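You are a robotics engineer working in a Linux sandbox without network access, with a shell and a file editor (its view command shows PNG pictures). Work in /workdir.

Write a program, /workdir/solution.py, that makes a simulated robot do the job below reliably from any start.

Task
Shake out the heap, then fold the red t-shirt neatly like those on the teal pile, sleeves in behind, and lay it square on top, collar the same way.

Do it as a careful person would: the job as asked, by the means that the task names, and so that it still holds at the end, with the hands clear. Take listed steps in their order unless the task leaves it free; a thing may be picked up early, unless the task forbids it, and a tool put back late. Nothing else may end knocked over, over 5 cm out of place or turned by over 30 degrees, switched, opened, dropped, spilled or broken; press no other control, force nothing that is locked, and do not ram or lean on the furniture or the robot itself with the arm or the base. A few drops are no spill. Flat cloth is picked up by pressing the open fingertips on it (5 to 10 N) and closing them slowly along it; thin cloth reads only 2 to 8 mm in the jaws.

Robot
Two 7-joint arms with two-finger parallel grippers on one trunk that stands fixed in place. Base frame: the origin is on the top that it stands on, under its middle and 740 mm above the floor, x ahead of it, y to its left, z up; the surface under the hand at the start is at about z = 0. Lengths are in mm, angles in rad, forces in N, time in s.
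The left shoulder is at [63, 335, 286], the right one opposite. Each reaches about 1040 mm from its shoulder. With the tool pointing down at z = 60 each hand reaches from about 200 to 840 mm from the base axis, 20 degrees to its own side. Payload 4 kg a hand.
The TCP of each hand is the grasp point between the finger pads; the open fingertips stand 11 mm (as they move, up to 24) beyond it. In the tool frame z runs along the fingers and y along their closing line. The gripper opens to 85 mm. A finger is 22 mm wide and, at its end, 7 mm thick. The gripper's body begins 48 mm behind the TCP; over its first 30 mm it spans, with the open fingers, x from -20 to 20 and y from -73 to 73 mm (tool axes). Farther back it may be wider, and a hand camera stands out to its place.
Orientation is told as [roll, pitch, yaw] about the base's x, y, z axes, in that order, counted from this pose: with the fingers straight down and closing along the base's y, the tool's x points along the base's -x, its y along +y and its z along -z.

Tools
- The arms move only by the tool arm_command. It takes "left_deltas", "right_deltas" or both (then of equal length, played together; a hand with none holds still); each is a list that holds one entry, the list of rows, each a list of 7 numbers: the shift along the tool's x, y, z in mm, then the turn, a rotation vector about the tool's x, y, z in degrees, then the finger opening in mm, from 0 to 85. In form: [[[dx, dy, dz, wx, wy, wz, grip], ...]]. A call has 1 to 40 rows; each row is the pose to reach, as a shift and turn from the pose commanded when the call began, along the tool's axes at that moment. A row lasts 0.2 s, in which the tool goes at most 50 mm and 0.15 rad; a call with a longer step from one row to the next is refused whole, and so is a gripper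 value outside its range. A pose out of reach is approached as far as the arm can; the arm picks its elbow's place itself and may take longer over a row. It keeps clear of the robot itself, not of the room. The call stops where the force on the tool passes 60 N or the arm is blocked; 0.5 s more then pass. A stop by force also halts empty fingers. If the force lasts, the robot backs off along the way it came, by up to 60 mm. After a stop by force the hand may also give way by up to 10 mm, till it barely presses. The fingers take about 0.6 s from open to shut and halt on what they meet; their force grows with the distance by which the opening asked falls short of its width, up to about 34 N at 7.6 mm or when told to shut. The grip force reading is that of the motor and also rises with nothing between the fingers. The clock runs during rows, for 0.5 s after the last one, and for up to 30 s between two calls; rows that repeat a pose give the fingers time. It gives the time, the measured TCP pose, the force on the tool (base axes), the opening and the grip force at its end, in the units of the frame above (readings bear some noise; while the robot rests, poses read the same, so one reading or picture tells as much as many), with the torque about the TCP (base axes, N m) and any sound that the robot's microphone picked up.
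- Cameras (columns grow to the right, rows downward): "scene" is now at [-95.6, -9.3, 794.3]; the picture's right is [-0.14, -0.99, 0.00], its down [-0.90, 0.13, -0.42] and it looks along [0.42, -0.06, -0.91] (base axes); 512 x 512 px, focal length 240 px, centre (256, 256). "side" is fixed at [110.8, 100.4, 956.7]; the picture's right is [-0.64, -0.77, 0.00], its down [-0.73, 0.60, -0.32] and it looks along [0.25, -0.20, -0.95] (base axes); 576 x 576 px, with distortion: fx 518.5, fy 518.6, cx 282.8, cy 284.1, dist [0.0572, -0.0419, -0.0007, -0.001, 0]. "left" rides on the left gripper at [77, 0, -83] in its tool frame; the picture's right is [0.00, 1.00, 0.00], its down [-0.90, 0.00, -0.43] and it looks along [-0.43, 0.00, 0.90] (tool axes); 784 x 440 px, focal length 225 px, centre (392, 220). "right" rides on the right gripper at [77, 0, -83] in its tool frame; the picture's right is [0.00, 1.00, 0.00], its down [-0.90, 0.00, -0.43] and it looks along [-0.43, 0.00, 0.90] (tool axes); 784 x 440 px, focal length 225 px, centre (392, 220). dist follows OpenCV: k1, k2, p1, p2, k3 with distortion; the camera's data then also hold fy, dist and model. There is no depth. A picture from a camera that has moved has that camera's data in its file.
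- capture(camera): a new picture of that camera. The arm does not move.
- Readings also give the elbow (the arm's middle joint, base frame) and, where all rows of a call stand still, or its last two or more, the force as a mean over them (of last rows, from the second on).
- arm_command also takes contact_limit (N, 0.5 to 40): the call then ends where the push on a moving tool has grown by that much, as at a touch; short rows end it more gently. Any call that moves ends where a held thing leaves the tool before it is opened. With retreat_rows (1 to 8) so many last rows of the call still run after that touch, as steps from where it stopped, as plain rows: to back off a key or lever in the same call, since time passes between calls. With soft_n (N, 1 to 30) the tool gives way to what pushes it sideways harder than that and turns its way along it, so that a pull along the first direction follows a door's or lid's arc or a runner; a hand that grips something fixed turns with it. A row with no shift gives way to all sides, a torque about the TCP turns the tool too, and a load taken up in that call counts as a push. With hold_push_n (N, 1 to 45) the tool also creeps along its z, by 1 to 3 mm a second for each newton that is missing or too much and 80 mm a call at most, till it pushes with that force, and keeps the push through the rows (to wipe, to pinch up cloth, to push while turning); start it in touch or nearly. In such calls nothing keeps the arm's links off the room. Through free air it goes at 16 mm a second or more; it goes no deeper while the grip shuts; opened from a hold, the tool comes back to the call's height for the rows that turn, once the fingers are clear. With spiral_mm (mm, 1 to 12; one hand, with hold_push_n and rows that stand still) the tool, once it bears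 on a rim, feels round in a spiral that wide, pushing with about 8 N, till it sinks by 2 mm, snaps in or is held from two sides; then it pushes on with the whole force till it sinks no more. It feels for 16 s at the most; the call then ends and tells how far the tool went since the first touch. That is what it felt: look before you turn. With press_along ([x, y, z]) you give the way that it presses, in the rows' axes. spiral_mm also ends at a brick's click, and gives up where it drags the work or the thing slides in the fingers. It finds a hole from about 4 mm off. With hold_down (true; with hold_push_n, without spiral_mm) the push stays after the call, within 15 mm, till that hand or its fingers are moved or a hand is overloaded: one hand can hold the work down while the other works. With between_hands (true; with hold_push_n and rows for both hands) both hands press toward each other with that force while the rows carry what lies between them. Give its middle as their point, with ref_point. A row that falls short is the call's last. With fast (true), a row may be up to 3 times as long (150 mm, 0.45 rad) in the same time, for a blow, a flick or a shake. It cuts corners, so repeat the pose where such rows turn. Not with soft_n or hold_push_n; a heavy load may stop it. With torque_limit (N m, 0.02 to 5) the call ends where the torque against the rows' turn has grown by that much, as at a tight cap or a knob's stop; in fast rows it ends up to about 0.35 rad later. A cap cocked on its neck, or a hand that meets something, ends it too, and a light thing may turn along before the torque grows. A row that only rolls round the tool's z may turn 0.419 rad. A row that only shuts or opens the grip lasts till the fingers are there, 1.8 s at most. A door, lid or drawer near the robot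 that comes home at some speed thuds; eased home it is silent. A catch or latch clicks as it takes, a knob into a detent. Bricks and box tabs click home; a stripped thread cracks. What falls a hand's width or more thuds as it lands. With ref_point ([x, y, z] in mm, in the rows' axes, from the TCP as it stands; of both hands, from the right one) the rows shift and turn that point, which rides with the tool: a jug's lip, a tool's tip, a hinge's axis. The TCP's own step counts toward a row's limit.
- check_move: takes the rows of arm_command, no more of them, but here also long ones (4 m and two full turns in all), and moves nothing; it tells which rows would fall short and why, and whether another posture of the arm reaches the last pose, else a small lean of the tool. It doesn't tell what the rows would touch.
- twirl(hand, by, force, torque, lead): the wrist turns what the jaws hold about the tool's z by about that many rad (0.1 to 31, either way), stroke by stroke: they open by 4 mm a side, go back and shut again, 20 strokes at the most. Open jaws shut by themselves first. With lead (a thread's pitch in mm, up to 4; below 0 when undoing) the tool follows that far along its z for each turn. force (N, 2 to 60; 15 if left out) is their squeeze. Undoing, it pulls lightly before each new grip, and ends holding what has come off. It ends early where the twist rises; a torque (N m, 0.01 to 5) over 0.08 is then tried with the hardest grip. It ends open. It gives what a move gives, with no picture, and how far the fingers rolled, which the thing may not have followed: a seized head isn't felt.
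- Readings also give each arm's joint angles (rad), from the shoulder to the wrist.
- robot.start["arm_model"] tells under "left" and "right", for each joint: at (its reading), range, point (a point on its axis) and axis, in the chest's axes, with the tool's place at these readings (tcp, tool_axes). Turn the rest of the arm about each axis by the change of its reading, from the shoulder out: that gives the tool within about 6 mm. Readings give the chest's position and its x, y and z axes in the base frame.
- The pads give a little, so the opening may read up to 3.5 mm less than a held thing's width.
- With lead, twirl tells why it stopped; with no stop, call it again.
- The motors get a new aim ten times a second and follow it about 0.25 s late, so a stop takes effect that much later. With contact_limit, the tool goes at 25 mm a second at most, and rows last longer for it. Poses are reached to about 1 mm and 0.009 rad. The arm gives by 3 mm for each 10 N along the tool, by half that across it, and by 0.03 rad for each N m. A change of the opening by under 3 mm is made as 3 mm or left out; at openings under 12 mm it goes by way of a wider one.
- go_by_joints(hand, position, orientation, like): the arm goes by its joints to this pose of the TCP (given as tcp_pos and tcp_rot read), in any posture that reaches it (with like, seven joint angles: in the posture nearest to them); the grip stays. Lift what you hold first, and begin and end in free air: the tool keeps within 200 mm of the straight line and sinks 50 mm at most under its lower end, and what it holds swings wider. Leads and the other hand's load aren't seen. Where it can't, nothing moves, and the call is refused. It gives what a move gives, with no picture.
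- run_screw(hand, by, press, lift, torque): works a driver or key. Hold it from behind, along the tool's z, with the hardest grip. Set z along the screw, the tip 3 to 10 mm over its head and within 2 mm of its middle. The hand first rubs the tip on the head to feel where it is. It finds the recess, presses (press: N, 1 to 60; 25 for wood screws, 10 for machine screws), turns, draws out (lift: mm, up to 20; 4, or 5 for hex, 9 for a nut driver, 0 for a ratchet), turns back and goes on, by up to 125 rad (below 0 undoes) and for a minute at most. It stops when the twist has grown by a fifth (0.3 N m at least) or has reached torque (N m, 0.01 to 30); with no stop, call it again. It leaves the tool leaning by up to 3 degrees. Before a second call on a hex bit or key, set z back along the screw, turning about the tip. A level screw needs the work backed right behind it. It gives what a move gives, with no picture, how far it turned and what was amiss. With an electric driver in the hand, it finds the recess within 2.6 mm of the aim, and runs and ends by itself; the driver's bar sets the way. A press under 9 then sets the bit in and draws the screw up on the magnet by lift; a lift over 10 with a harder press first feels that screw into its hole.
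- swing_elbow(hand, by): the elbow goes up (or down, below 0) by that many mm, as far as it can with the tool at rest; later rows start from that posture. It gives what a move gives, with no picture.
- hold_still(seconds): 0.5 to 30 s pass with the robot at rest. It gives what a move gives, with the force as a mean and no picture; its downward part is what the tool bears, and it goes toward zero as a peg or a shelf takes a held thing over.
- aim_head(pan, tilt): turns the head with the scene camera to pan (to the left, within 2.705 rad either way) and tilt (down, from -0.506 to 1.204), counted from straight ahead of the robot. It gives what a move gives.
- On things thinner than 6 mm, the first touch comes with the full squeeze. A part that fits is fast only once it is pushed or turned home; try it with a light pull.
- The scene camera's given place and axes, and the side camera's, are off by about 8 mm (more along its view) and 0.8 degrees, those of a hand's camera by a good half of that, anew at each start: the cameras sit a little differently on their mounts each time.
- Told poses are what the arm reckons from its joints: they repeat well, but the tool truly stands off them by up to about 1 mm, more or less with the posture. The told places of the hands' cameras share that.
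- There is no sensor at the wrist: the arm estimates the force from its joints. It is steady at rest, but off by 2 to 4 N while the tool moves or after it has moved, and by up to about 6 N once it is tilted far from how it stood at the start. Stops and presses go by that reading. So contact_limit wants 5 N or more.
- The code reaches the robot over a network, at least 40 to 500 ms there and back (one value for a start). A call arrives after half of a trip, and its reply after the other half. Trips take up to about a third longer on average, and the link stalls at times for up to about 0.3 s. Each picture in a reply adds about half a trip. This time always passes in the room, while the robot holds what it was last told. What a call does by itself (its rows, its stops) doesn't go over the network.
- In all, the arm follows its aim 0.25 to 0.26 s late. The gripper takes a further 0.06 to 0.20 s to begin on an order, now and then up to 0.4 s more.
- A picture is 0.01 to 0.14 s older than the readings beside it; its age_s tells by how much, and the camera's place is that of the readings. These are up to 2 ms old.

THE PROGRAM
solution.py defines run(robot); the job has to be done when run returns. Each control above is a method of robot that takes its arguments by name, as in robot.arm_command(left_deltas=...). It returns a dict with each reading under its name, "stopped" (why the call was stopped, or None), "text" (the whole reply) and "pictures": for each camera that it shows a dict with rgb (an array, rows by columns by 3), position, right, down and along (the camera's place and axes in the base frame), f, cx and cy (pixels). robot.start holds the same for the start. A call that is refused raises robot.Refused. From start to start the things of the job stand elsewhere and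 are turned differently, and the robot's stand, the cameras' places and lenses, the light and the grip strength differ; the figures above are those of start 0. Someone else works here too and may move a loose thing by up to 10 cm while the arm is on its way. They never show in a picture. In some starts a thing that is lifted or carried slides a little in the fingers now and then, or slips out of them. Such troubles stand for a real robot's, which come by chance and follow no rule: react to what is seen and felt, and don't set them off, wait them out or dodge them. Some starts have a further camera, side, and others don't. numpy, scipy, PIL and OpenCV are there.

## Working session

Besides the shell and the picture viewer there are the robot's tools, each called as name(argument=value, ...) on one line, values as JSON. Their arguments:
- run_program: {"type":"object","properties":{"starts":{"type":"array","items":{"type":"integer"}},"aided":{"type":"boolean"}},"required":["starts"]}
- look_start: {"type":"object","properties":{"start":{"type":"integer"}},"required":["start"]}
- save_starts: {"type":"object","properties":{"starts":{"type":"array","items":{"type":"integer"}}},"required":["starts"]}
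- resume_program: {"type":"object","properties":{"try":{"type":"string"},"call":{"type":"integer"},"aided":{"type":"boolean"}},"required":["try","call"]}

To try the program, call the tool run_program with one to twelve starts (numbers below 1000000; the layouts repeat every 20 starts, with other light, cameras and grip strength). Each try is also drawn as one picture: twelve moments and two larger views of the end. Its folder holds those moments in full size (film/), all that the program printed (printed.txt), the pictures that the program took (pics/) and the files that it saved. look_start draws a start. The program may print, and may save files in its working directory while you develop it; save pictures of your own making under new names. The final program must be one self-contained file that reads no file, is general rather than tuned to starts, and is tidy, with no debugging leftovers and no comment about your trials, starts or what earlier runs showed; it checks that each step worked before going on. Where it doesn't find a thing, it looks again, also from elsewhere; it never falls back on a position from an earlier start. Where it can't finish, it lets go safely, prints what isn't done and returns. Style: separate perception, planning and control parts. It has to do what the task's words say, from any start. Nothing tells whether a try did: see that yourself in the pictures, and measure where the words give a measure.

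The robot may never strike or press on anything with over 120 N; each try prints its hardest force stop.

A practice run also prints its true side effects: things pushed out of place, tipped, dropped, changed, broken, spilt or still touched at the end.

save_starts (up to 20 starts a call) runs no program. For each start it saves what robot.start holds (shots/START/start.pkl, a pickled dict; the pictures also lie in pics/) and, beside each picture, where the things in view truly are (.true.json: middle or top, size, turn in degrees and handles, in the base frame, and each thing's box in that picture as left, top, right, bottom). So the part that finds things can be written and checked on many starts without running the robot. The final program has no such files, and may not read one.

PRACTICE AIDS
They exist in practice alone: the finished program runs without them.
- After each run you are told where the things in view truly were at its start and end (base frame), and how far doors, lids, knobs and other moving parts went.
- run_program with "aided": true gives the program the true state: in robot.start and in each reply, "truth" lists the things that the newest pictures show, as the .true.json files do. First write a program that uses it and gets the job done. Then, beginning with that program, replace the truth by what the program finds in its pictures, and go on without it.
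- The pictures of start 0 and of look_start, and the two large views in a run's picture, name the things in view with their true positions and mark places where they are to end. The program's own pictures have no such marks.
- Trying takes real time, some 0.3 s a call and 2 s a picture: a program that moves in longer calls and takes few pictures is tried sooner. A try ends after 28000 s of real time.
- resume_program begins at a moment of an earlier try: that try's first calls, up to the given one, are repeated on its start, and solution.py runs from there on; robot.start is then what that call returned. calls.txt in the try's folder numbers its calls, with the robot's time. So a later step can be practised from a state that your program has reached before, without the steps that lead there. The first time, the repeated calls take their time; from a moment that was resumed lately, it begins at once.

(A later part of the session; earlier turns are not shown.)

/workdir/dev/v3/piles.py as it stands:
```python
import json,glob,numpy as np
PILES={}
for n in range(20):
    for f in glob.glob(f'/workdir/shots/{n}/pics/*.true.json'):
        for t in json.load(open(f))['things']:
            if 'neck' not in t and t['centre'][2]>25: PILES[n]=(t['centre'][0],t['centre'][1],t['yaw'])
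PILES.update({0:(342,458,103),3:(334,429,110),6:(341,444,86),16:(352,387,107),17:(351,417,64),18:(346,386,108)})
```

```bash
cd /workdir; ls; wc -l dev/v3/*.py solution.py; cat solution.py
```

```text
dev
pics
runs
shots
solution.py
start0
tmp
  112 dev/v3/control.py
  147 dev/v3/exp.py
   36 dev/v3/gest.py
   13 dev/v3/grid.py
    8 dev/v3/last.py
   37 dev/v3/mock.py
  280 dev/v3/motion.py
    7 dev/v3/piles.py
  135 dev/v3/see.py
   51 solution.py
  826 total
import sys; sys.path.insert(0,'/workdir/dev/v3')
from exp import *
from exp import print
from piles import PILES
def run(robot):
    try: main(robot)
    except Exception: print(traceback.format_exc())
VAR={0:('I',40,45,7),3:('I',55,50,10),4:('I',70,52,10),6:('I',45,38,10),
     5:('II',40,55,7),17:('II',50,60,9),7:('II',40,55,7),10:('II',50,60,9),12:('II',35,50,7),14:('II',40,60,7),16:('II',45,55,9),18:('II',35,55,9)}
def main(robot):
    x=X(robot);n=start_no();kind,op,dp,push=VAR[n];print(VAR[n])
    px_,py_,yaw=PILES[n];pc=v(px_,py_);pa=np.radians(yaw+90);pu=heading(pa);g=np.r_[pc+pu*114,pa+PI]
    x.begin();b,up=x.flatten(need_up=kind=='I')
    f=b.frame;th=f[2];dv=heading(th);av=across(dv);L=b.hem(0)
    if kind=='II':
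        e=[b.side(s,210,280)-s*20 for s in(1,-1)]
        if up:
            opts=[]
            for t2 in(th,th+.5,th-.5,th+1,th-1):
                goal=np.r_[v(430,-30)-heading(t2)*110,t2]
                opts.append(x.plan(carry(place(f,[(a,L/2+2) for a in e]),place(goal,[(a*1.01,L/2-8) for a in e]),t2-th,-heading(t2),215,[th+PI/2]*2,drag=25,lead=-dv*1.2)))
            k=int(np.argmin([p.cost+abs(i) for i,p in enumerate(opts)]));x.do(opts[k],'M')
        else:
            G=np.array([(s*120,b.top(s*120)+14) for s in(1,-1)]);R=G.copy();R[:,1]=L+8-G[:,1]
            x.do(x.plan(turn_over(place(f,G),place(f,R),[th+PI/2]*2,[18,18],rise=.8,end_lean=.5)),'H')
        x.look('half');f=x.collar();b=Body(x.S,f);f=b.frame;f[2]-=np.arctan2(b.hem(110)-b.hem(-110),220)*.6;th=f[2];L=b.hem(0)
        gav=across(heading(g[2]));sg=np.sign(gav@(pc-v(400,0)));o=(229-L)/2
        T=carry(place(f,[(sg*88,dp),(sg*88,b.hem(sg*88)-20)]),place(g,[(sg*82,dp+o-1),(sg*82,b.hem(sg*88)-19+o)]),wrap(g[2]-th),-sg*gav,330,[th]*2,base=42,drag=15,end_z=16,end_lean=.5,lead=-sg*across(heading(th))*.8)
        x.do(x.plan(T),'full',opening=op,push=push,wide=36,peek=4)
        x.look('full',pc-[0,60],z=300,h=48,hand='left');f=x.collar(g);b=Body(x.S,f);th=f[2]
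        a=b.side(sg,70,190)-sg*182;T=tuck(place(f,[(a,dp),(a,b.hem(a)-20)]),sg*across(heading(th)),[th]*2);T[...,2]+=42
        x.do(x.plan(T),'tuck',opening=op,push=push,wide=36,height=10)
        x.look('tuck',pc,z=280,h=55,hand='left');return
    sg=1 if av[0]>0 else -1
    P=place(f,[(sg*86,b.top(sg*86)+22),(sg*86,b.hem(sg*86)-20)]);Q=P+np.outer([-1,1],dv)*2
    x.do(x.plan(carry(P,Q-sg*av*172,0,sg*av,335,[th]*2,lead=-sg*av*.1,end_lean=.6)),'flip')
    x.look('flip');b=Body(x.S,x.collar(f));f=b.frame;th=f[2]
    L=b.hem(0);e=b.side(sg,L-70,L-20);F=v(b.side(-sg,100,160),b.side(-sg,L-80,L-25))+sg*182
    q=local(f,x.S.outline);q=q[(q[:,1]>60)&(q[:,1]<215)];t1=q[(q@v(sg,-.3)).argmax()];t2=q[(q@v(sg,1.2)-1e3*(sg*q[:,0]<175)).argmax()]
    u=unit(t2-t1);sl=t1+u*24+across(u)*sg*10
    G=np.array([sl,(e-sg*14,b.hem(e-sg*25)-18)]);R=G.copy();R[:,0]=2*F-G[:,0]+sg*v(22,8)
    x.do(x.plan(turn_over(place(f,G),place(f,R),[th+sg*.5,th],[20,12],end_lean=.6)),'over',step=35,opening=28)
    x.look('over');b=Body(x.S,x.collar(f));f=b.frame;th=f[2]
    L=b.hem(0);m=[(b.side(1,d,d+40)+b.side(-1,d,d+40))/2 for d in(60,L-70)]
    G=v((66,34),(-66,34));R=v((m[1]+66,L-26),(m[1]-66,L-26))
    x.do(x.plan(turn_over(place(f,G),place(f,R),[th+PI/2]*2,[28,28],rise=.8,end_lean=.5)),'H',opening=40,height=8,wide=36)
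    x.look('H',place(f,(0,330)),z=260,h=15)
    cd=th;q=local((0,0,cd+PI),x.S.points);a0=np.median(q[:,0]);h=np.r_[place((0,0,cd+PI),(a0,q[:,1].min())),cd+PI]
    T=carry(place(h,[(o,dp) for o in(66,-66)]),place(g,[(o,dp-8) for o in(66,-66)]),wrap(g[2]-h[2]),-pu,185,[h[2]+PI/2]*2,base=42,drag=10,lead=-heading(cd),end_z=26,end_lean=.5)
    x.do(x.plan(T),'C',opening=op,height=14,wide=42,push=push,peek=4)
    x.look('C',pc,z=280,h=55,hand='left')
```

```bash
cd /workdir; cat dev/v3/motion.py
```

```text
import itertools
from collections import namedtuple
import numpy as np
import cv2
from scipy.spatial.transform import Rotation

PI = np.pi
HANDS = ('left', 'right')
SHOULDER = {'left': np.array([62., 332., 286.]), 'right': np.array([62., -332., 286.])}
UPPER_ARM, FOREARM, HAND_LENGTH, TIP = 421., 314., 309.5, 24.
PARK = {'left': np.array([470., 470., 210., .3, 0, 0]), 'right': np.array([470., -470., 210., -.3, 0, 0])}
HAND_BALLS = np.array([(0, 0, -250, 45), (0, 0, -190, 45), (0, 0, -130, 42), (0, 35, -75, 30), (0, -35, -75, 30),
                       (0, 0, -10, 20), (77, 0, -90, 25), (55, 0, -175, 40)], float)
RADII = np.r_[[50.] * 9, [45.] * 5, HAND_BALLS[:, 3]]
HOVER = 120.
SWIVELS = np.array([-1.3, -.9, -.6, -.3, 0, .3, .6, 1])
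LEANS = np.array(list(itertools.product((-.6, -.45, -.3, -.2, -.1, 0, .1, .2, .3, .45, .6, .8, 1), (-.35, -.2, -.1, 0, .1, .2, .35))))
LEAN_CHANGE = 12 * ((LEANS[:, None] - LEANS) ** 2).sum(-1)

Plan = namedtuple('Plan', 'paths postures margin cost marks')


def wrap(angle):
    return (angle + PI) % (2 * PI) - PI


def heading(angle):
    return np.stack([np.cos(angle), np.sin(angle)], -1)


def azimuth(vector):
    return np.arctan2(vector[..., 1], vector[..., 0])


def norm(vector):
    return np.linalg.norm(vector, axis=-1)


def unit(vector):
    return vector / np.maximum(norm(vector), 1e-9)[..., None]


def across(vector):
    return np.stack([-vector[..., 1], vector[..., 0]], -1)


def place(frame, points):
    points, along = np.asarray(points, float), heading(frame[2])
    return np.asarray(frame[:2]) + points[..., :1] * across(along) + points[..., 1:] * along


def local(frame, points):
    offset, along = np.asarray(points, float) - frame[:2], heading(frame[2])
    return np.stack([offset @ across(along), offset @ along], -1)


def stance(point, z, yaw, lean=(0, 0)):
    return np.array([point[0], point[1], z, yaw, lean[0], lean[1]], float)


def tool_pose(stances):
    flat = np.asarray(stances, float).reshape(-1, 6)
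    zero = np.zeros(len(flat))
    turn = Rotation.from_rotvec(np.c_[flat[:, 5], -flat[:, 4], zero]) * Rotation.from_rotvec(np.c_[zero, zero, flat[:, 3]])
    axes = (turn.as_matrix() * [1, -1, -1]).reshape(np.shape(stances)[:-1] + (3, 3))
    return np.asarray(stances)[..., :3] - TIP * axes[..., 2], axes


def outward(hand, stances):
    return azimuth(stances[..., :2] - SHOULDER[hand][:2])


def cover(hand, elbow, wrist, tcp, axes):
    """Spheres that cover an arm, and their distance from the robot's post and from the arm's own base."""
    shoulder, elbow, wrist = SHOULDER[hand], elbow[..., None, :], wrist[..., None, :]
    balls = np.concatenate([shoulder * [[1, 1, .3], [1, 1, .65]] + 0 * elbow,
                            shoulder + (elbow - shoulder) * np.linspace(0, 1, 7)[:, None],
                            elbow + (wrist - elbow) * np.linspace(.2, 1, 5)[:, None],
                            tcp[..., None, :] + HAND_BALLS[:, :3] @ np.swapaxes(axes, -1, -2)], -2).astype(np.float32)
    post = (norm(balls[..., :2] - [15, 0]) - RADII - 45).min(-1)
    return balls, np.minimum(post, gap(balls[..., -6:, :], balls[..., :4, :], RADII[-6:], RADII[:4]))


def arm_balls(hand, stances):
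    """The spheres of an arm with its elbow straight up, and its margin to its limits in mm."""
    tcp, axes = tool_pose(stances)
    shoulder = SHOULDER[hand]
    wrist = tcp - HAND_LENGTH * axes[..., 2]
    offset = wrist - shoulder
    span = norm(offset)
    held = np.clip(span, 120, UPPER_ARM + FOREARM - 1)
    rise = (np.arctan2(offset[..., 2], norm(offset[..., :2]))
            + np.arccos((UPPER_ARM ** 2 + held ** 2 - FOREARM ** 2) / (2 * UPPER_ARM * held)))[..., None]
    elbow = shoulder + UPPER_ARM * np.concatenate([unit(offset[..., :2]) * np.cos(rise), np.sin(rise)], -1)
    bend = np.arccos(np.clip((unit(wrist - elbow) * axes[..., 2]).sum(-1), -1, 1))
    ahead = (offset[..., :2] * unit(tcp[..., :2] - shoulder[:2])).sum(-1)
    roll = np.abs(stances[..., 3] - outward(hand, wrist))
    balls, room = cover(hand, elbow, wrist, tcp, axes)
    return balls, np.minimum.reduce([span - 245, 732 - span, (2.03 - bend) * 250, ahead - 100, room, (3. - roll) * 100])


def gap(first, second, first_radii=RADII, second_radii=RADII):
    squares = (first ** 2).sum(-1)[..., :, None] + (second ** 2).sum(-1)[..., None, :] - 2 * first @ np.swapaxes(second, -1, -2)
    return (np.sqrt(np.abs(squares)) - (first_radii[:, None] + second_radii).astype(np.float32)).min((-1, -2))


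class Chain:
    """One arm's seven joints; its methods take stacks of postures."""

    def __init__(self, hand, start):
        model, chest = start['arm_model'][hand], np.array(start['chest position'])
        self.hand, self.zero, self.limits = hand, np.array(model['at']), np.array(model['range']).T
        self.points, self.spins = np.array(model['point']) + chest, unit(np.array(model['axis']))
        self.tcp, self.axes = model['tcp'] + chest, np.transpose(model['tool_axes'])

    def forward(self, angles):
        shape = angles.shape[:-1]
        joints = Rotation.from_rotvec((self.spins * (angles - self.zero)[..., None]).reshape(-1, 3)).as_matrix()
        turn, shift, places, ways = np.broadcast_to(np.eye(3), shape + (3, 3)), 0, [], []
        for point, spin, joint in zip(self.points, self.spins, np.moveaxis(joints.reshape(shape + (7, 3, 3)), -3, 0)):
            places.append(turn @ point + shift)
            ways.append(turn @ spin)
            turn = turn @ joint
            shift = places[-1] - turn @ point
        return turn @ self.tcp + shift, turn @ self.axes, np.stack(places, -2), np.stack(ways, -2)

    def step(self, angles, tcp, axes, free=1.):
        """The least joint motion toward a tool pose, which is how the arm itself follows its rows."""
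        reached, turned, places, ways = self.forward(angles)
        error = np.c_[(tcp - reached) / 500, Rotation.from_matrix(axes @ np.swapaxes(turned, 1, 2)).as_rotvec()]
        columns = np.concatenate([np.cross(ways, reached[:, None] - places) / 500, ways], 2) * np.reshape(free, (-1, 1))
        change = (columns @ np.linalg.solve(np.swapaxes(columns, 1, 2) @ columns + 1e-5 * np.eye(6), error[..., None]))[..., 0]
        return angles + change * np.minimum(1, .35 / (np.abs(change).max(1, keepdims=True) + 1e-9))

    def postures(self, goal, swivels=SWIVELS):
        """Elbow-up postures that reach a stance, one for each angle of the third joint."""
        tcp, axes = tool_pose(goal)
        angles = np.tile([outward(self.hand, goal) * self.spins[0, 2], .6, 0, 1.4, 0, 1.1, 0], (len(swivels), 1))
        home = self.forward(angles[0])[1]
        roll = goal[3] - outward(self.hand, goal) - wrap(azimuth(home[:, 0]) - outward(self.hand, goal))
        angles[:, 6] = roll * self.spins[6] @ self.axes[:, 2] * -1
        for share in np.clip(np.arange(-5, 13) / 8, 0, 1):
            angles[:, 2] = share * np.asarray(swivels)
            angles = self.step(angles, tcp, axes, np.arange(7) != 2)
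        return angles

    def track(self, angles, path):
        trace = []
        for tcp, axes in zip(*tool_pose(path)):
            angles = self.step(self.step(angles, tcp, axes), tcp, axes)
            trace.append(angles)
        return np.stack(trace, 1)

    def body(self, angles):
        tcp, axes, places, _ = self.forward(angles)
        balls, room = cover(self.hand, places[..., 3, :], places[..., 5, :], tcp, axes)
        slack = np.minimum(angles - self.limits[0], self.limits[1] - angles).min(-1)
        return balls, np.minimum(room, 250 * slack), tcp


class LeanChoice:
    """The ways in which one hand may lean off a path, with the cheapest smooth choice among them."""

    def __init__(self, hand, path, firmness, pinching):
        radial = heading(outward(hand, path))[:, None]
        self.options = np.repeat(path[:, None], len(LEANS), 1)
        self.options[..., 4:] += radial * LEANS[:, :1] + across(radial) * LEANS[:, 1:]
        self.balls, self.margins = arm_balls(hand, self.options)
        self.effort = firmness[:, None] * (LEANS ** 2).sum(1)
        if pinching:
            sideways = np.abs(self.options[0, :, 4:] @ across(heading(path[0, 3])))
            self.effort[0] += 150 * sideways ** 2
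            self.margins[0] = np.minimum(self.margins[0], 200 * np.minimum(.36 - sideways, .7 - norm(self.options[0, :, 4:])))

    def choose(self, obstacle=None):
        margins = self.margins if obstacle is None else np.minimum(self.margins, gap(self.balls, obstacle[:, None]))
        costs = self.effort + (np.maximum(40 - margins, 0) / 12) ** 2 + np.maximum(12 - margins, 0)
        total, steps = costs[0], []
        for cost in costs[1:]:
            through = total + LEAN_CHANGE
            steps.append(through.argmin(1))
            total = through.min(1) + cost
        picks = [total.argmin()]
        for step in steps[::-1]:
            picks.append(step[picks[-1]])
        chosen = (np.arange(len(costs)), picks[::-1])
        self.path, self.body = self.options[chosen], self.balls[chosen]
        self.cost, self.margin = total.min(), margins[chosen].min()
        return self


def lean_to_reach(hand, stances):
    return LeanChoice(hand, stances, np.ones(len(stances)), False).choose().path


def densify(paths, step=45., with_marks=False):
    counts = 1
    for path in paths.values():
        change = np.diff(path, axis=0)
        length = np.maximum(norm(np.diff(tool_pose(path)[0], axis=0)), norm(change[:, :3]))
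        counts = np.maximum(counts, np.ceil(np.maximum(length, norm(change[:, 3:]) * 335) / step).astype(int))
    times = np.concatenate([[0]] + [leg + np.arange(1, n + 1) / n for leg, n in enumerate(counts)])
    rows = {hand: np.stack([np.interp(times, np.arange(len(path)), column) for column in path.T], 1)
            for hand, path in paths.items()}
    return (rows, np.r_[0, np.cumsum(counts)]) if with_marks else rows


def choose_postures(chains, paths):
    """The first postures that leave the arms most room along their paths, and that room in mm."""
    paths = densify({hand: paths.get(hand, PARK[hand] + 0 * next(iter(paths.values()))) for hand in HANDS}, 60)
    firsts, bodies, margins = [], [], []
    for hand, path in paths.items():
        trace = chains[hand].track(chains[hand].postures(path[0], SWIVELS if np.ptp(path, axis=0).any() else [0.]), path)
        balls, room, tcp = chains[hand].body(trace)
        firsts.append(trace[:, 0])
        bodies.append(balls)
        margins.append(np.where(norm(tcp - tool_pose(path)[0]) < 3, room, -50).min(1))
    between = gap(bodies[0][:, None], bodies[1]).min(-1)
    room = np.minimum(np.minimum(margins[0][:, None], margins[1]), between)
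    score = np.minimum(room, 45) + .2 * np.minimum(between, 70) - 2 * (firsts[0][:, 2:3] ** 2 + firsts[1][:, 2] ** 2)
    pair = np.unravel_index(score.argmax(), score.shape)
    return {hand: first[pick] for hand, first, pick in zip(HANDS, firsts, pair)}, room[pair]


def assign_hands(chains, tracks, hands=None):
    """Gives each track a hand, a way round, a lean and an elbow; the paths begin and end at hovering height."""
    rows, marks = densify(dict(enumerate(np.array(tracks, float))), 100, True)
    firmness = np.where(rows[0][:, 2] < 90, 8., 3.)
    choices = {}
    for hand, (index, path) in itertools.product(hands or HANDS, rows.items()):
        roll = path[:, 3] - outward(hand, path)
        middle = np.floor((roll.max() + roll.min()) / 2 / PI)
        choices[hand, index] = [LeanChoice(hand, path - [0, 0, 0, PI * flips, 0, 0], firmness, True).choose()
                                for flips in (middle, middle + 1) if np.abs(roll - PI * flips).max() < 3.1]
    teams = [(sum(arm.cost for arm in team), order, team)
             for order in ([hands] if hands else itertools.permutations(HANDS, len(rows)))
             for team in itertools.product(*(choices[hand, index] for index, hand in enumerate(order)))]
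    best = Plan(None, None, -np.inf, np.inf, marks)
    for bound, order, team in sorted(teams, key=lambda item: item[0]):
        if bound >= best.cost:
            break
        for arm in team:
            arm.choose()
        if len(team) == 2 and gap(team[0].body, team[1].body).min() < 40:
            for turn in (0, 1, 0, 1):
                team[turn].choose(team[1 - turn].body)
        cost = sum(arm.cost + .05 * np.abs(arm.path[:, 3] - outward(hand, arm.path)).max() for hand, arm in zip(order, team))
        if cost < min(best.cost, 400):
            paths = {hand: np.vstack([hover(arm.path[0]), arm.path, hover(arm.path[-1])]) for hand, arm in zip(order, team)}
            postures, margin = choose_postures(chains, paths)
            cost += (max(30 - margin, 0) / 4) ** 2
            if cost < best.cost:
                best = Plan(paths, postures, margin, cost, marks + 1)
    return best


def hover(spot):
    return np.r_[spot[:2], max(spot[2] + 30, HOVER), spot[3:]]


def plan_travel(chains, now, goals):
    """The order in which the arms go from their postures to the goals, by way of their parking places if need be."""
    left, right = (('left', 'goal'),), (('right', 'goal'),)
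    park_left, park_right = (('left', 'park'),), (('right', 'park'),)
    places = {hand: {'goal': goals[hand], 'park': (PARK[hand], chains[hand].postures(PARK[hand], [0.])[0])} for hand in HANDS}
    options = []
    for stages in (left + right, right + left, park_right + left + right, park_left + right + left,
                   park_left + park_right + left + right, park_right + park_left + right + left):
        at, moves, margin = dict(now), [], 30.
        for hand, name in stages:
            goal, angles = places[hand][name]
            if np.abs(angles - at[hand]).max() > .05:
                other = HANDS[hand == 'left']
                gaps = gap(chains[hand].body(np.linspace(at[hand], angles, 16))[0], chains[other].body(at[other])[0])
                if gaps.min() < min(gaps[0], gaps[-1]) - 3:
                    margin = min(margin, gaps.min())
                moves.append((hand, goal, angles))
                at[hand] = angles
        options.append((margin - 3 * len(moves), moves))
    return [moves for _, moves in sorted(options, key=lambda option: -option[0])]
```

```bash
cd /workdir; cat dev/v3/control.py dev/v3/gest.py
```

```text
from motion import *
import time
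_f=open('log.txt','w')
def print(*a):
    _f.write(' '.join(str(x) for x in a)+'\n');_f.flush()
def MODEL(robot):
    import pickle
    return robot.start if 'arm_model' in robot.start else pickle.load(open('/workdir/shots/%d/start.pkl'%(int(__import__('re').search(r'start(\d+)',__import__('os').getcwd())[1])%20),'rb'))
DOWN = np.diag([-1., 1., -1.])


class Trouble(Exception):
    pass


class Arms:
    def __init__(self, robot):
        self.robot, self.state = robot, robot.start
        self.at, self.opening = {}, {hand: min(85., self.state[hand + '_grip_width']) for hand in HANDS}
        self.chains = {hand: Chain(hand, MODEL(robot)) for hand in HANDS}
        for hand in HANDS:
            self.resync(hand)

    def log(s,t0,what):
        st=s.state
        print('#%d %s real %.1f clk %.1f'%(s.robot._n-1,what,time.time()-t0,st['clock']),st['stopped'] or '',*['%s %s F%s w%s/%s'%(h[0],[round(x) for x in st[h+'_tcp_pos']],[round(x) for x in st[h+'_wrist_force']],st[h+'_grip_width'],st[h+'_grasp_force']) for h in HANDS])
        print('      q',*[[round(x,2) for x in st[h+'_joint angles']] for h in HANDS])
        for l in st['text'].split('\n'):
            if not l.startswith(('left_','right_','clock','chest','head')) and 'allow a turn' not in l: print('    !',l)

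    def measured(self, hand):
        return np.array(self.state[hand + '_tcp_pos'], float), Rotation.from_euler('xyz', self.state[hand + '_tcp_rot']).as_matrix() @ DOWN

    def resync(self, hand):
        tcp, axes = self.measured(hand)
        fingers = axes[:, 2]
        lean = unit(fingers[:2]) * np.arccos(np.clip(-fingers[2], -1, 1))
        yaw = azimuth(Rotation.from_rotvec([-lean[1], lean[0], 0]).apply(axes[:, 0]))
        now = np.r_[tcp + TIP * fingers, yaw, lean]
        now[3] = outward(hand, now) + wrap(yaw - outward(hand, now))
        self.at[hand] = now

    def go_by_joints(self, hand, goal, angles):
        tcp, axes = tool_pose(goal)
        t0=time.time()
        self.state = self.robot.go_by_joints(hand=hand, position=tcp.tolist(), like=angles.tolist(),
                                             orientation=Rotation.from_matrix(axes @ DOWN).as_euler('xyz').tolist())
        self.log(t0,'joints '+hand+str(np.round(angles,2)))
        self.at[hand] = goal.copy()
        if self.state['stopped'] or norm(self.measured(hand)[0] - tcp) > 15:
            self.resync(hand)
            raise Trouble(self.state['stopped'] or 'a hand fell short of its aim')

    def send(self, rows, opening=None, what='', **options):
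        count = len(next(iter(rows.values())))
        openings = {hand: np.broadcast_to(self.opening[hand] if opening is None else opening, count) for hand in rows}
        for first in range(0, count, 40):
            part, deltas = slice(first, first + 40), {}
            for hand, path in rows.items():
                tcp, axes = tool_pose(path[part])
                base, base_axes = tool_pose(self.at[hand])
                turns = np.degrees(Rotation.from_matrix(base_axes.T @ axes).as_rotvec())
                deltas[hand + '_deltas'] = [np.c_[(tcp - base) @ base_axes, turns, openings[hand][part]].tolist()]
            t0=time.time()
            self.state = self.robot.arm_command(**deltas, **options)
            self.log(t0,what+' %d'%len(tcp))
            astray = bool(self.state['stopped']) or 'out of reach' in self.state['text']
            for hand, path in rows.items():
                self.at[hand], self.opening[hand] = path[part][-1].copy(), float(openings[hand][part][-1])
                (tcp, axes), (aim, aim_axes) = self.measured(hand), tool_pose(self.at[hand])
                force = np.array(self.state[hand + '_wrist_force'])
                if 'hold_push_n' in options:
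                    self.at[hand][:3] += aim_axes[:, 2] * ((tcp - aim) @ aim_axes[:, 2] + 2)
                elif norm(tcp - aim) > 15 or Rotation.from_matrix(axes.T @ aim_axes).magnitude() > .1:
                    astray = True
                elif norm(force) < 4:
                    self.at[hand][:3] += (tcp - aim) / 2
            if astray:
                for hand in rows:
                    self.resync(hand)
                raise Trouble(self.state['stopped'] or 'a hand fell short of its aim')

    def follow(self, paths, step=45., **options):
        rows = densify({hand: np.vstack([self.at[hand], path]) for hand, path in paths.items()}, step)
        self.send({hand: path[1:] for hand, path in rows.items()}, **options)

    def travel(self, goals, postures=None):
        """Takes the named hands to their stances through free air and parks the other one."""
        goals = {**PARK, **goals}
        postures = postures or {hand: self.chains[hand].postures(goals[hand], [0.])[0] for hand in HANDS}
        for attempt in range(4):
            now = {hand: np.array(self.state[hand + '_joint angles']) for hand in HANDS}
            moves = plan_travel(self.chains, now, {hand: (goals[hand], postures[hand]) for hand in HANDS})[attempt]
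            try:
                for move in moves:
                    self.go_by_joints(*move)
                return
            except self.robot.Refused as e:
                print('REFUSED',e)
        raise Trouble('no clear way for the arms')

    def stay(self, hands, openings, **options):
        self.send({hand: np.array([self.at[hand]] * len(openings)) for hand in hands}, openings, **options)

    def pinch(self, spots, opening=35., height=7., push=7):
        self.follow({hand: [spot + [0, 0, height, 0, 0, 0]] for hand, spot in spots.items()}, 30, opening=opening, what='down')
        self.stay(spots, [opening] * 2, hold_push_n=push,what='press')
        self.stay(spots, [opening, 0], hold_push_n=push,what='pinch')
        self.send({hand: self.at[hand] + np.outer([4, 5, 6], [0, 0, 1, 0, 0, 0]) for hand in spots},what='ease')

        if any(self.state[hand + '_grip_width'] < .6 for hand in spots):
            raise Trouble('the fingers closed on nothing')
from motion import *


def carry(grips, goals, turn, trail, hang, yaws, base=0., lead=(0, 0), drag=30., end_lean=.5, end_z=14.):
    grips, goals = np.atleast_2d(grips), np.atleast_2d(goals)
    start, end = grips.mean(0), goals.mean(0)
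    top = base + hang + 20
    above = end + trail * (hang + drag)
    lifted = start + np.asarray(lead) * hang * .5
    steps = [(start, 0, 0, 0), (start + (lifted - start) * .3, .4 * hang, 0, 0), (lifted, .9 * hang, .15, 0),
             ((lifted + above) / 2, top, .6, 0), (above, top, 1, 0),
             (end + trail * (.85 * hang + drag * .7), base + .82 * hang, 1, 0),
             (end + trail * (.5 * hang + drag * .4), base + .4 * hang + 5, 1, .4),
             (end + trail * .18 * hang, base + end_z + .06 * hang, 1, 1), (end, base + end_z, 1, 1)]
    tracks = []
    for grip, goal, yaw in zip(grips, goals, yaws):
        first = local((*start, 0), grip)
        last = local((*end, turn), goal)
        tracks.append([stance(place((*middle, turn * share), first + (last - first) * share), z, yaw + turn * share,
                              trail * end_lean * lean) for middle, z, share, lean in steps])
    return np.array(tracks)


def turn_over(grips, goals, yaws, end_z, rise=.75, end_lean=0.):
    tracks = []
    for grip, goal, yaw, z in zip(grips, goals, yaws, end_z):
        way = goal - grip
        tracks.append([stance(grip + way * (1 - np.cos(phase)) / 2, (rise * norm(way) / 2 + 8) * np.sin(phase) + z * phase / PI,
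                              yaw, -unit(way) * end_lean * phase / PI) for phase in np.linspace(0, PI, 9)])
    return np.array(tracks)


def tuck(grips, inward, yaws, over=0., end_lean=.6):
    steps = [(0, 0, 0), (20, 70, 0), (70, 130, 0), (130, 165, 0), (138, 120, .2), (110, 65, .7), (55, 32, 1), (-over, 16, 1)]
    return np.array([[stance(grip + inward * shift, z, yaw, inward * end_lean * lean) for shift, z, lean in steps]
                     for grip, yaw in zip(grips, yaws)])
```

```bash
cd /workdir; cat dev/v3/see.py dev/v3/exp.py
```

```text
from motion import *
from scipy.ndimage import gaussian_filter1d, map_coordinates

CELL, FAR, LEFT = 2., 900., 760.
GRID = np.stack(np.meshgrid(np.arange(FAR, -60, -CELL), np.arange(LEFT, -LEFT, -CELL), indexing='ij'), -1)
COLLAR = np.array([(-90, 26), (-63, 14), (-53, 0), (-30, 10), (0, 14), (30, 10), (53, 0), (63, 14), (90, 26)], float)


def project(picture, points):
    offset = points - np.asarray(picture['position'])
    depth = offset @ np.asarray(picture['along'])
    scale = picture['f'] / np.maximum(depth, 1e-3)
    return np.stack([offset @ np.asarray(picture['right']) * scale + picture['cx'],
                     offset @ np.asarray(picture['down']) * scale + picture['cy']], -1)


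def sample(image, points):
    points = np.asarray(points, float)
    return map_coordinates(image, [(FAR - points[..., 0]) / CELL, (LEFT - points[..., 1]) / CELL], order=1, mode='nearest')


def disc(radius):
    size = 2 * int(round(radius / CELL)) + 1
    return cv2.getStructuringElement(cv2.MORPH_ELLIPSE, (size, size))


def largest(mask):
    contours = cv2.findContours(mask.astype(np.uint8), cv2.RETR_EXTERNAL, cv2.CHAIN_APPROX_NONE)[0]
    filled = np.zeros(mask.shape, np.uint8)
    if not contours:
        return filled, np.zeros((0, 2))
    contour = max(contours, key=cv2.contourArea)
    cv2.drawContours(filled, [contour], 0, 1, -1)
    return filled, GRID[contour[:, 0, 1], contour[:, 0, 0]]


def even_steps(line, step):
    covered = np.r_[0, np.cumsum(norm(np.diff(line, axis=0)))]
    marks = np.arange(0, covered[-1], step)
    return np.stack([np.interp(marks, covered, column) for column in line.T], 1)


class View:
    def __init__(self, picture, height):
        pixels = project(picture, np.dstack([GRID, np.full(GRID.shape[:2], height)])).astype(np.float32) - .5
        rows, columns = picture['rgb'].shape[:2]
        self.seen = (pixels > 1).all(-1) & (pixels < [columns - 2, rows - 2]).all(-1)
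        self.raw = cv2.remap(picture['rgb'], np.clip(pixels, -9, 9999), None, cv2.INTER_CUBIC)
        rgb = cv2.GaussianBlur(self.raw.astype(np.float32), (0, 0), .7) + 4
        near = rgb[self.seen & (norm(GRID - [350, 0]) < 330)]
        near = near[near.max(1) < 1.45 * near.min(1)]
        self.table_colour = np.median(near[near.sum(1) >= np.median(near.sum(1))], 0)
        self.rgb = rgb / self.table_colour
        red, green, blue = self.rgb.transpose(2, 0, 1)
        self.yellow = self.seen & (green > 1.6 * blue) & (red > 1.7 * blue) & (green > .6)
        self.red = self.seen & (red > 1.55 * green) & (red > 1.5 * blue) & (green < 1.3 * blue)
        self.teal = self.seen & (green > 1.35 * red) & (blue > 1.35 * red)


class Shape:
    def __init__(self, mask):
        mask = cv2.morphologyEx(mask.astype(np.uint8), cv2.MORPH_CLOSE, disc(2))
        self.mask, contour = largest(cv2.morphologyEx(mask, cv2.MORPH_OPEN, disc(2)))
        self.points = GRID[self.mask > 0]
        self.area = len(self.points) * CELL ** 2
        contour = gaussian_filter1d(contour, 1., axis=0, mode='wrap')
        if (across(contour) * np.roll(contour, -1, 0)).sum() < 0:
            contour = contour[::-1]
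        self.outline = even_steps(np.vstack([contour, contour[:1]]), CELL)
        self.depth = CELL * (cv2.distanceTransform(self.mask, cv2.DIST_L2, 5) - cv2.distanceTransform(1 - self.mask, cv2.DIST_L2, 5))


def collar_candidates(shape):
    """Stretches of the outline ranked by their likeness to a neckline: (misfit, frame, span)."""
    outline = shape.outline[:, 0] + 1j * shape.outline[:, 1]
    count, found = len(outline), []
    for span in np.arange(88., 128., 4.):
        model = COLLAR.copy()
        model[:, 0] = np.where(np.abs(model[:, 0]) <= 53, model[:, 0] * span / 106, model[:, 0] + np.sign(model[:, 0]) * (span / 2 - 53))
        model = gaussian_filter1d(even_steps(model, CELL), 1.2, axis=0, mode='nearest')
        model = even_steps(model, CELL)
        model = model[:, 1] + 1j * model[:, 0]
        model = model[::-1]
        weight = np.where(np.abs(np.abs(model.imag) - span / 2) < 16, 2., 1.)
        weight /= weight.sum()
        stretch = outline[(np.arange(count)[:, None] + np.arange(len(model))) % count]
        middle, centre = stretch @ weight, model @ weight
        turn = (stretch - middle[:, None]) @ (weight * np.conj(model - centre))
        turn /= np.abs(turn)
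        misfit = np.sqrt(np.abs(stretch - middle[:, None] - turn[:, None] * (model - centre)) ** 2 @ weight) + abs(span - 106) * .02
        origin = middle - turn * centre
        found += [(misfit[i], np.array([origin[i].real, origin[i].imag, np.angle(turn[i])]), span) for i in np.argsort(misfit)[:25]]
    ranked = []
    for candidate in sorted(found, key=lambda item: item[0]):
        if all(norm(candidate[1][:2] - other[1][:2]) > 35 for other in ranked):
            ranked.append(candidate)
    return ranked


def hem_candidates(shape):
    """Stretches of the outline ranked by their likeness to a hem with its two sides: (misfit, frame, width)."""
    outline = shape.outline[:, 0] + 1j * shape.outline[:, 1]
    count, found = len(outline), []
    for width in np.arange(270., 340., 6.):
        model = even_steps(np.array([(130, width / 2), (0, width / 2), (0, -width / 2), (130, -width / 2)]), CELL)
        model = even_steps(gaussian_filter1d(model, 2., axis=0, mode='nearest'), CELL) @ [1, 1j]
        stretch = outline[(np.arange(count)[:, None] + np.arange(len(model))) % count]
        middle, centre = stretch.mean(1), model.mean()
        turn = (stretch - middle[:, None]) @ np.conj(model - centre)
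        turn /= np.abs(turn)
        misfit = np.sqrt((np.abs(stretch - middle[:, None] - turn[:, None] * (model - centre)) ** 2).mean(1))
        origin = middle - turn * centre
        found += [(misfit[i], np.array([origin[i].real, origin[i].imag, np.angle(turn[i])]), width) for i in np.argsort(misfit)[:60]]
    ranked = []
    for candidate in sorted(found, key=lambda item: item[0]):
        if all(norm(candidate[1][:2] - other[1][:2]) > 80 for other in ranked):
            ranked.append(candidate)
    return ranked


def corner_candidates(shape, inset=18.):
    """Pinch points just inside the outline's corners, sharp and outlying ones first: (point, inward direction)."""
    kernel = disc(40).astype(np.float32)
    share = sample(cv2.filter2D(shape.mask.astype(np.float32), -1, kernel / kernel.sum()), shape.outline)
    reach = norm(shape.outline - shape.points.mean(0))
    corners = []
    for tip in shape.outline[np.argsort(2 * share - reach / reach.max())]:
        if all(norm(tip - other) > 50 for other in corners):
            corners.append(tip)
    return [step_inside(shape, tip, inset) for tip in corners[:6]]


def step_inside(shape, tip, inset):
    inward = unit(shape.points[norm(shape.points - tip) < 40].mean(0) - tip)
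    return tip + inward * inset, inward
from control import *
from control import print
from see import *
from gest import *
import os,traceback
v=lambda *a:np.array(a,float)
def start_no(): return int(os.getcwd().split('start')[-1].split('_')[0])
def px(P): return np.stack([(LEFT-P[...,1])/CELL,(FAR-P[...,0])/CELL],-1)
class Body:
    def __init__(s,shape,frame):
        frame=np.array(frame,float)
        for _ in range(3):
            q=local(frame,shape.points);L=np.percentile(q[np.abs(q[:,0])<50,1],99.5)
            band=q[(q[:,1]>L-90)&(q[:,1]<L-25),0]
        s.frame=frame;s.shape=shape
    def hem(s,a):
        q=local(s.frame,s.shape.points);return q[np.abs(q[:,0]-a)<10,1].max()
    def top(s,a):
        q=local(s.frame,s.shape.points);return q[np.abs(q[:,0]-a)<4,1].min()
    def side(s,sg,d0,d1):
        o=local(s.frame,s.shape.points);return sg*np.median([(sg*o[np.abs(o[:,1]-d)<3,0]).max() for d in np.linspace(d0,d1,7)])
    def align(s,offset=0):
        for _ in range(3):
            L=s.hem(0);m=(s.side(1,L-80,L-25)+s.side(-1,L-80,L-25))/2-offset
            s.frame[2]+=np.arctan2(m,L-50)
        return s
class X:
    def __init__(s,robot):
        s.r=robot;s.a=Arms(robot);s.n=0;s.t=None;s.truth(robot.start)
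    def truth(s,r):
        for t in r.get('truth',[]):
            if 'neck' in t: s.t=t
            elif t['centre'][2]>25: s.pile=t
    def cap(s,cam):
        r=s.r.capture(camera=cam);s.truth(r);print('#%d'%(s.r._n-1),cam,{k:s.t[k] for k in('own_corners','neck','lies_open','top_z','corners')});return r['pictures'][cam]
    def look(s,tag,c=(440,-50),z=380,h=4,hand='right'):
        o='left' if hand=='right' else 'right'
        s.a.travel({hand:lean_to_reach(hand,stance(v(*c)+[20,0],z,0,(.1,0))[None])[0]});s.a.stay([hand],[85]*2,what='open')
        return s.see(s.cap(hand),tag,c,h)
    def see(s,pic,tag,c=(440,-50),h=4):
        V=View(pic,h);S=Shape(V.red|V.yellow)
        g=np.stack(np.meshgrid(np.arange(c[0]+300,c[0]-300,-1.),np.arange(c[1]+300,c[1]-300,-1.),[h],indexing='ij'),-1)[:,:,0]
        s.im=cv2.remap(pic['rgb'],(project(pic,g)-.5).astype(np.float32),None,cv2.INTER_CUBIC)[:,:,::-1].copy();s.c=v(*c)
        s.n+=1;s.name='s%d.png'%s.n;cv2.putText(s.im,'%s z%d o%.2f'%(tag,s.t['top_z'],s.t['lies_open']),(5,590),0,.9,(0,0,0),2);cv2.imwrite(s.name,s.im)
        s.V=V;s.S=S;return S
    def mark(s,P):
        for p in np.atleast_2d(P): cv2.circle(s.im,(int(s.c[1]+300-p[1]),int(s.c[0]+300-p[0])),6,(255,0,0),-1)
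        cv2.imwrite(s.name,s.im)
    def collar(s,expect=None):
        c=collar_candidates(s.S)
        c=[k for k in c if norm(place(k[1],(0,27))-s.t['neck'][:2])<35 and (expect is None or abs(wrap(k[1][2]-expect[2]))<.4)]
        print('collar',c[:1],expect)
        if c and c[0][0]<5: return c[0][1]
        if expect is None: raise Trouble('no collar')
        return np.array(expect)
    def plan(s,tracks,hands=None,release=True):
        T=np.array(tracks,float)
        if release:
            back=np.zeros((len(T),1,6));back[:,0,:3]=-40*tool_pose(T[:,-1])[1][...,2]
            T=np.concatenate([T,T[:,-1:]+back],1)
        return assign_hands(s.a.chains,T,hands)
    def do(s,plan,what,opening=35,height=7,step=45,shake=None,release=True,wide=32,peek=None,push=7):
        W=plan.paths;print('GESTURE',what,W and list(W),'clearance %.0f cost %.0f'%(plan.margin,plan.cost))
        if plan.margin<-5: raise Trouble('tight')
        if s.n: s.mark([w[0,:2] for w in W.values()])
        s.a.travel({h:w[0] for h,w in W.items()},plan.postures)
        s.a.pinch({h:w[1] for h,w in W.items()},opening,height,push)
        k=plan.marks[shake or peek or 0];e=plan.marks[-2] if release else plan.marks[-1]
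        if shake or peek:
            s.a.follow({h:w[2:k+1] for h,w in W.items()},step,what=what)
        if peek: s.cap('scene')
        if shake:
            d=np.r_[unit(sum(w[e,:2]-w[k,:2] for w in W.values())),0,0,0,0]
            s.a.send({h:w[k]+np.outer([60,-10,60,-10,60,0,0],d) for h,w in W.items()},fast=True,what='shake')
        s.a.follow({h:w[k+1:e+1] for h,w in W.items()},step,what=what)
        if release:
            s.a.send({h:w[e]+np.outer([0,0,.3,1],w[-2]-w[e]) for h,w in W.items()},wide,what='release')
            s.a.follow({h:w[-1:] for h,w in W.items()},what='rise')
        return W
    def begin(s):
        s.r.aim_head(pan=0,tilt=0.95);s.heap(v(200,-50))
    def heap(s,c):
        m=True
        for o in(v(90,-90),v(90,90)):
            s.a.travel({'right':lean_to_reach('right',stance(c+o,300,0)[None])[0]});V=View(s.cap('right'),4);m=m&(V.red|V.yellow)
        s.S=Shape(m)
    def letgo(s):
        a=s.a
        for h in HANDS: a.resync(h)
        held=[h for h in HANDS if a.opening[h]==0]
        if held:
            a.follow({h:lean_to_reach(h,np.array([np.r_[a.at[h][:2],min(a.at[h][2],90),a.at[h][3],0,0]])) for h in held},what='lower');a.stay(held,[35]*3)
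        a.follow({h:[hover(a.at[h])] for h in HANDS},what='up')
    def diag(s):
        a=s.a
        for p,u in corner_candidates(s.S):
            y=azimuth(u)
            plan=s.plan([[stance(p,0,y),stance(p+[60,0],200,y),stance((420,190),510,y),stance((420,150),450,y),stance((420,-40),190,y),stance((420,-270),30,y)]],['right'],False)
            if plan.margin>10 and plan.cost<15 and all(norm(p-q)>25 for q in s.tried): break
        s.tried.append(p)
        s.do(plan,'draw',release=False)
        V=View(s.cap('scene'),5);S=Shape(V.red|V.yellow);B=S.points
        d=norm(B-v(420,-270));p,u=step_inside(S,B[d>d.max()-6].mean(0),16);L=norm(p-v(420,-270))/2;yl=wrap(azimuth(u)*2)/2
        sp=stance(p,0,yl);a.go_by_joints('left',hover(sp),a.chains['left'].postures(hover(sp),[-.3])[0])
        a.pinch({'left':sp});yr=a.at['right'][3]
        a.follow({h:lean_to_reach(h,np.array([(x,g*L-30,z,y,0,0) for x,z in((420,330),(560,320),(560,250),(420,80),(290,12))])) for h,g,y in(('left',1,yl),('right',-1,yr))},what='diag')
        s.held=np.array([a.at[h][:2] for h in HANDS])
        a.send({h:a.at[h]+np.outer([0,0,12,40,80,110],[0,0,1,0,0,0]) for h in HANDS},32,what='release');return 'diag'
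    def lay(s,P,th0,hang,inset,yaws,flips,centre,what):
        w=norm(P[0]-P[1])/2+2;opts=[]
        for k in flips:
          for th in(1.6,1.9,-1.6,-1.9):
            goal=np.r_[v(*centre)-heading(th)*220,th]
            opts.append(s.plan(carry(P,place(goal,[(k*w,inset),(-k*w,inset)]),wrap(th+(0 if k>0 else PI)-th0),heading(th),hang,yaws,lead=heading(th0)*.6,drag=10)))
        W=s.do(min(opts,key=lambda p:p.cost),what,shake=4);s.held=np.array([w[-3,:2] for w in W.values()]);return what
    def flatten(s,A=128,centre=(440,-40),need_up=False):
        s.tried=[];s.held=None;what='start'
        for attempt in range(8):
          try:
            if attempt: s.look(what)
            c=collar_candidates(s.S)[0];h=hem_candidates(s.S)[0];up=s.V.yellow[s.S.mask>0].sum()>40 if attempt else False;area=s.S.area/147e3
            print('STATE collar %.1f hem %.1f area %.2f up %s'%(c[0],h[0],area,up))
            if area<.45 or s.held is None:
                if attempt: s.heap(s.S.points.mean(0))
                what=s.diag()
            elif c[0]<3.6 and h[0]<9 and area>.8 and (up or not need_up): return Body(s.S,c[1]).align(),up
            elif c[0]<3.6 and not (area>.8 and h[0]<9):
                f=c[1];b=Body(s.S,f);G=np.array([(g*A,b.top(g*A)+14) for g in(1,-1)]);d=G[:,1].mean()
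                what=s.lay(place(f,G),f[2],440-d,d,[f[2]-.35,f[2]+.35],[1],centre,'spread')
            elif h[0]<9:
                f=h[1];b=Body(s.S,f);G=[b.side(g,20,70)-g*24 for g in(1,-1)]
                what=s.lay(place(f,[(a,b.top(a)+14) for a in G]),f[2],425,15,[f[2]+PI/2]*2,[1 if up else -1],centre,'hem')
            else:
                C=corner_candidates(s.S,16);n=across(unit(s.held[1]-s.held[0]))
                far=max(C,key=lambda k:abs((k[0]-s.held[0])@n));ends=[min(C,key=lambda k:norm(k[0]-p)) for p in s.held];o=min(ends,key=lambda k:abs(norm(k[0]-far[0])-330))
                P=np.array([far[0],o[0]]);u=across(unit(P[1]-P[0]))
                if u@(s.S.points.mean(0)-P[0])<0: P=P[::-1];u=-u
                what=s.lay(P,azimuth(u),450,0,[azimuth(u)+PI/2]*2,[1],centre,'corners')
          except Trouble as e:
            print('TROUBLE',e);s.letgo();what='trouble'
        raise Trouble('not flat')

def pop():
    import fcntl
    with open('/workdir/tmp/queue.txt','r+') as f:
        fcntl.flock(f,fcntl.LOCK_EX);L=f.read().strip().split('\n');f.seek(0);f.truncate();f.write('\n'.join(L[1:]))
    print('VARIANT',L[0]);return eval('dict(%s)'%L[0])
```

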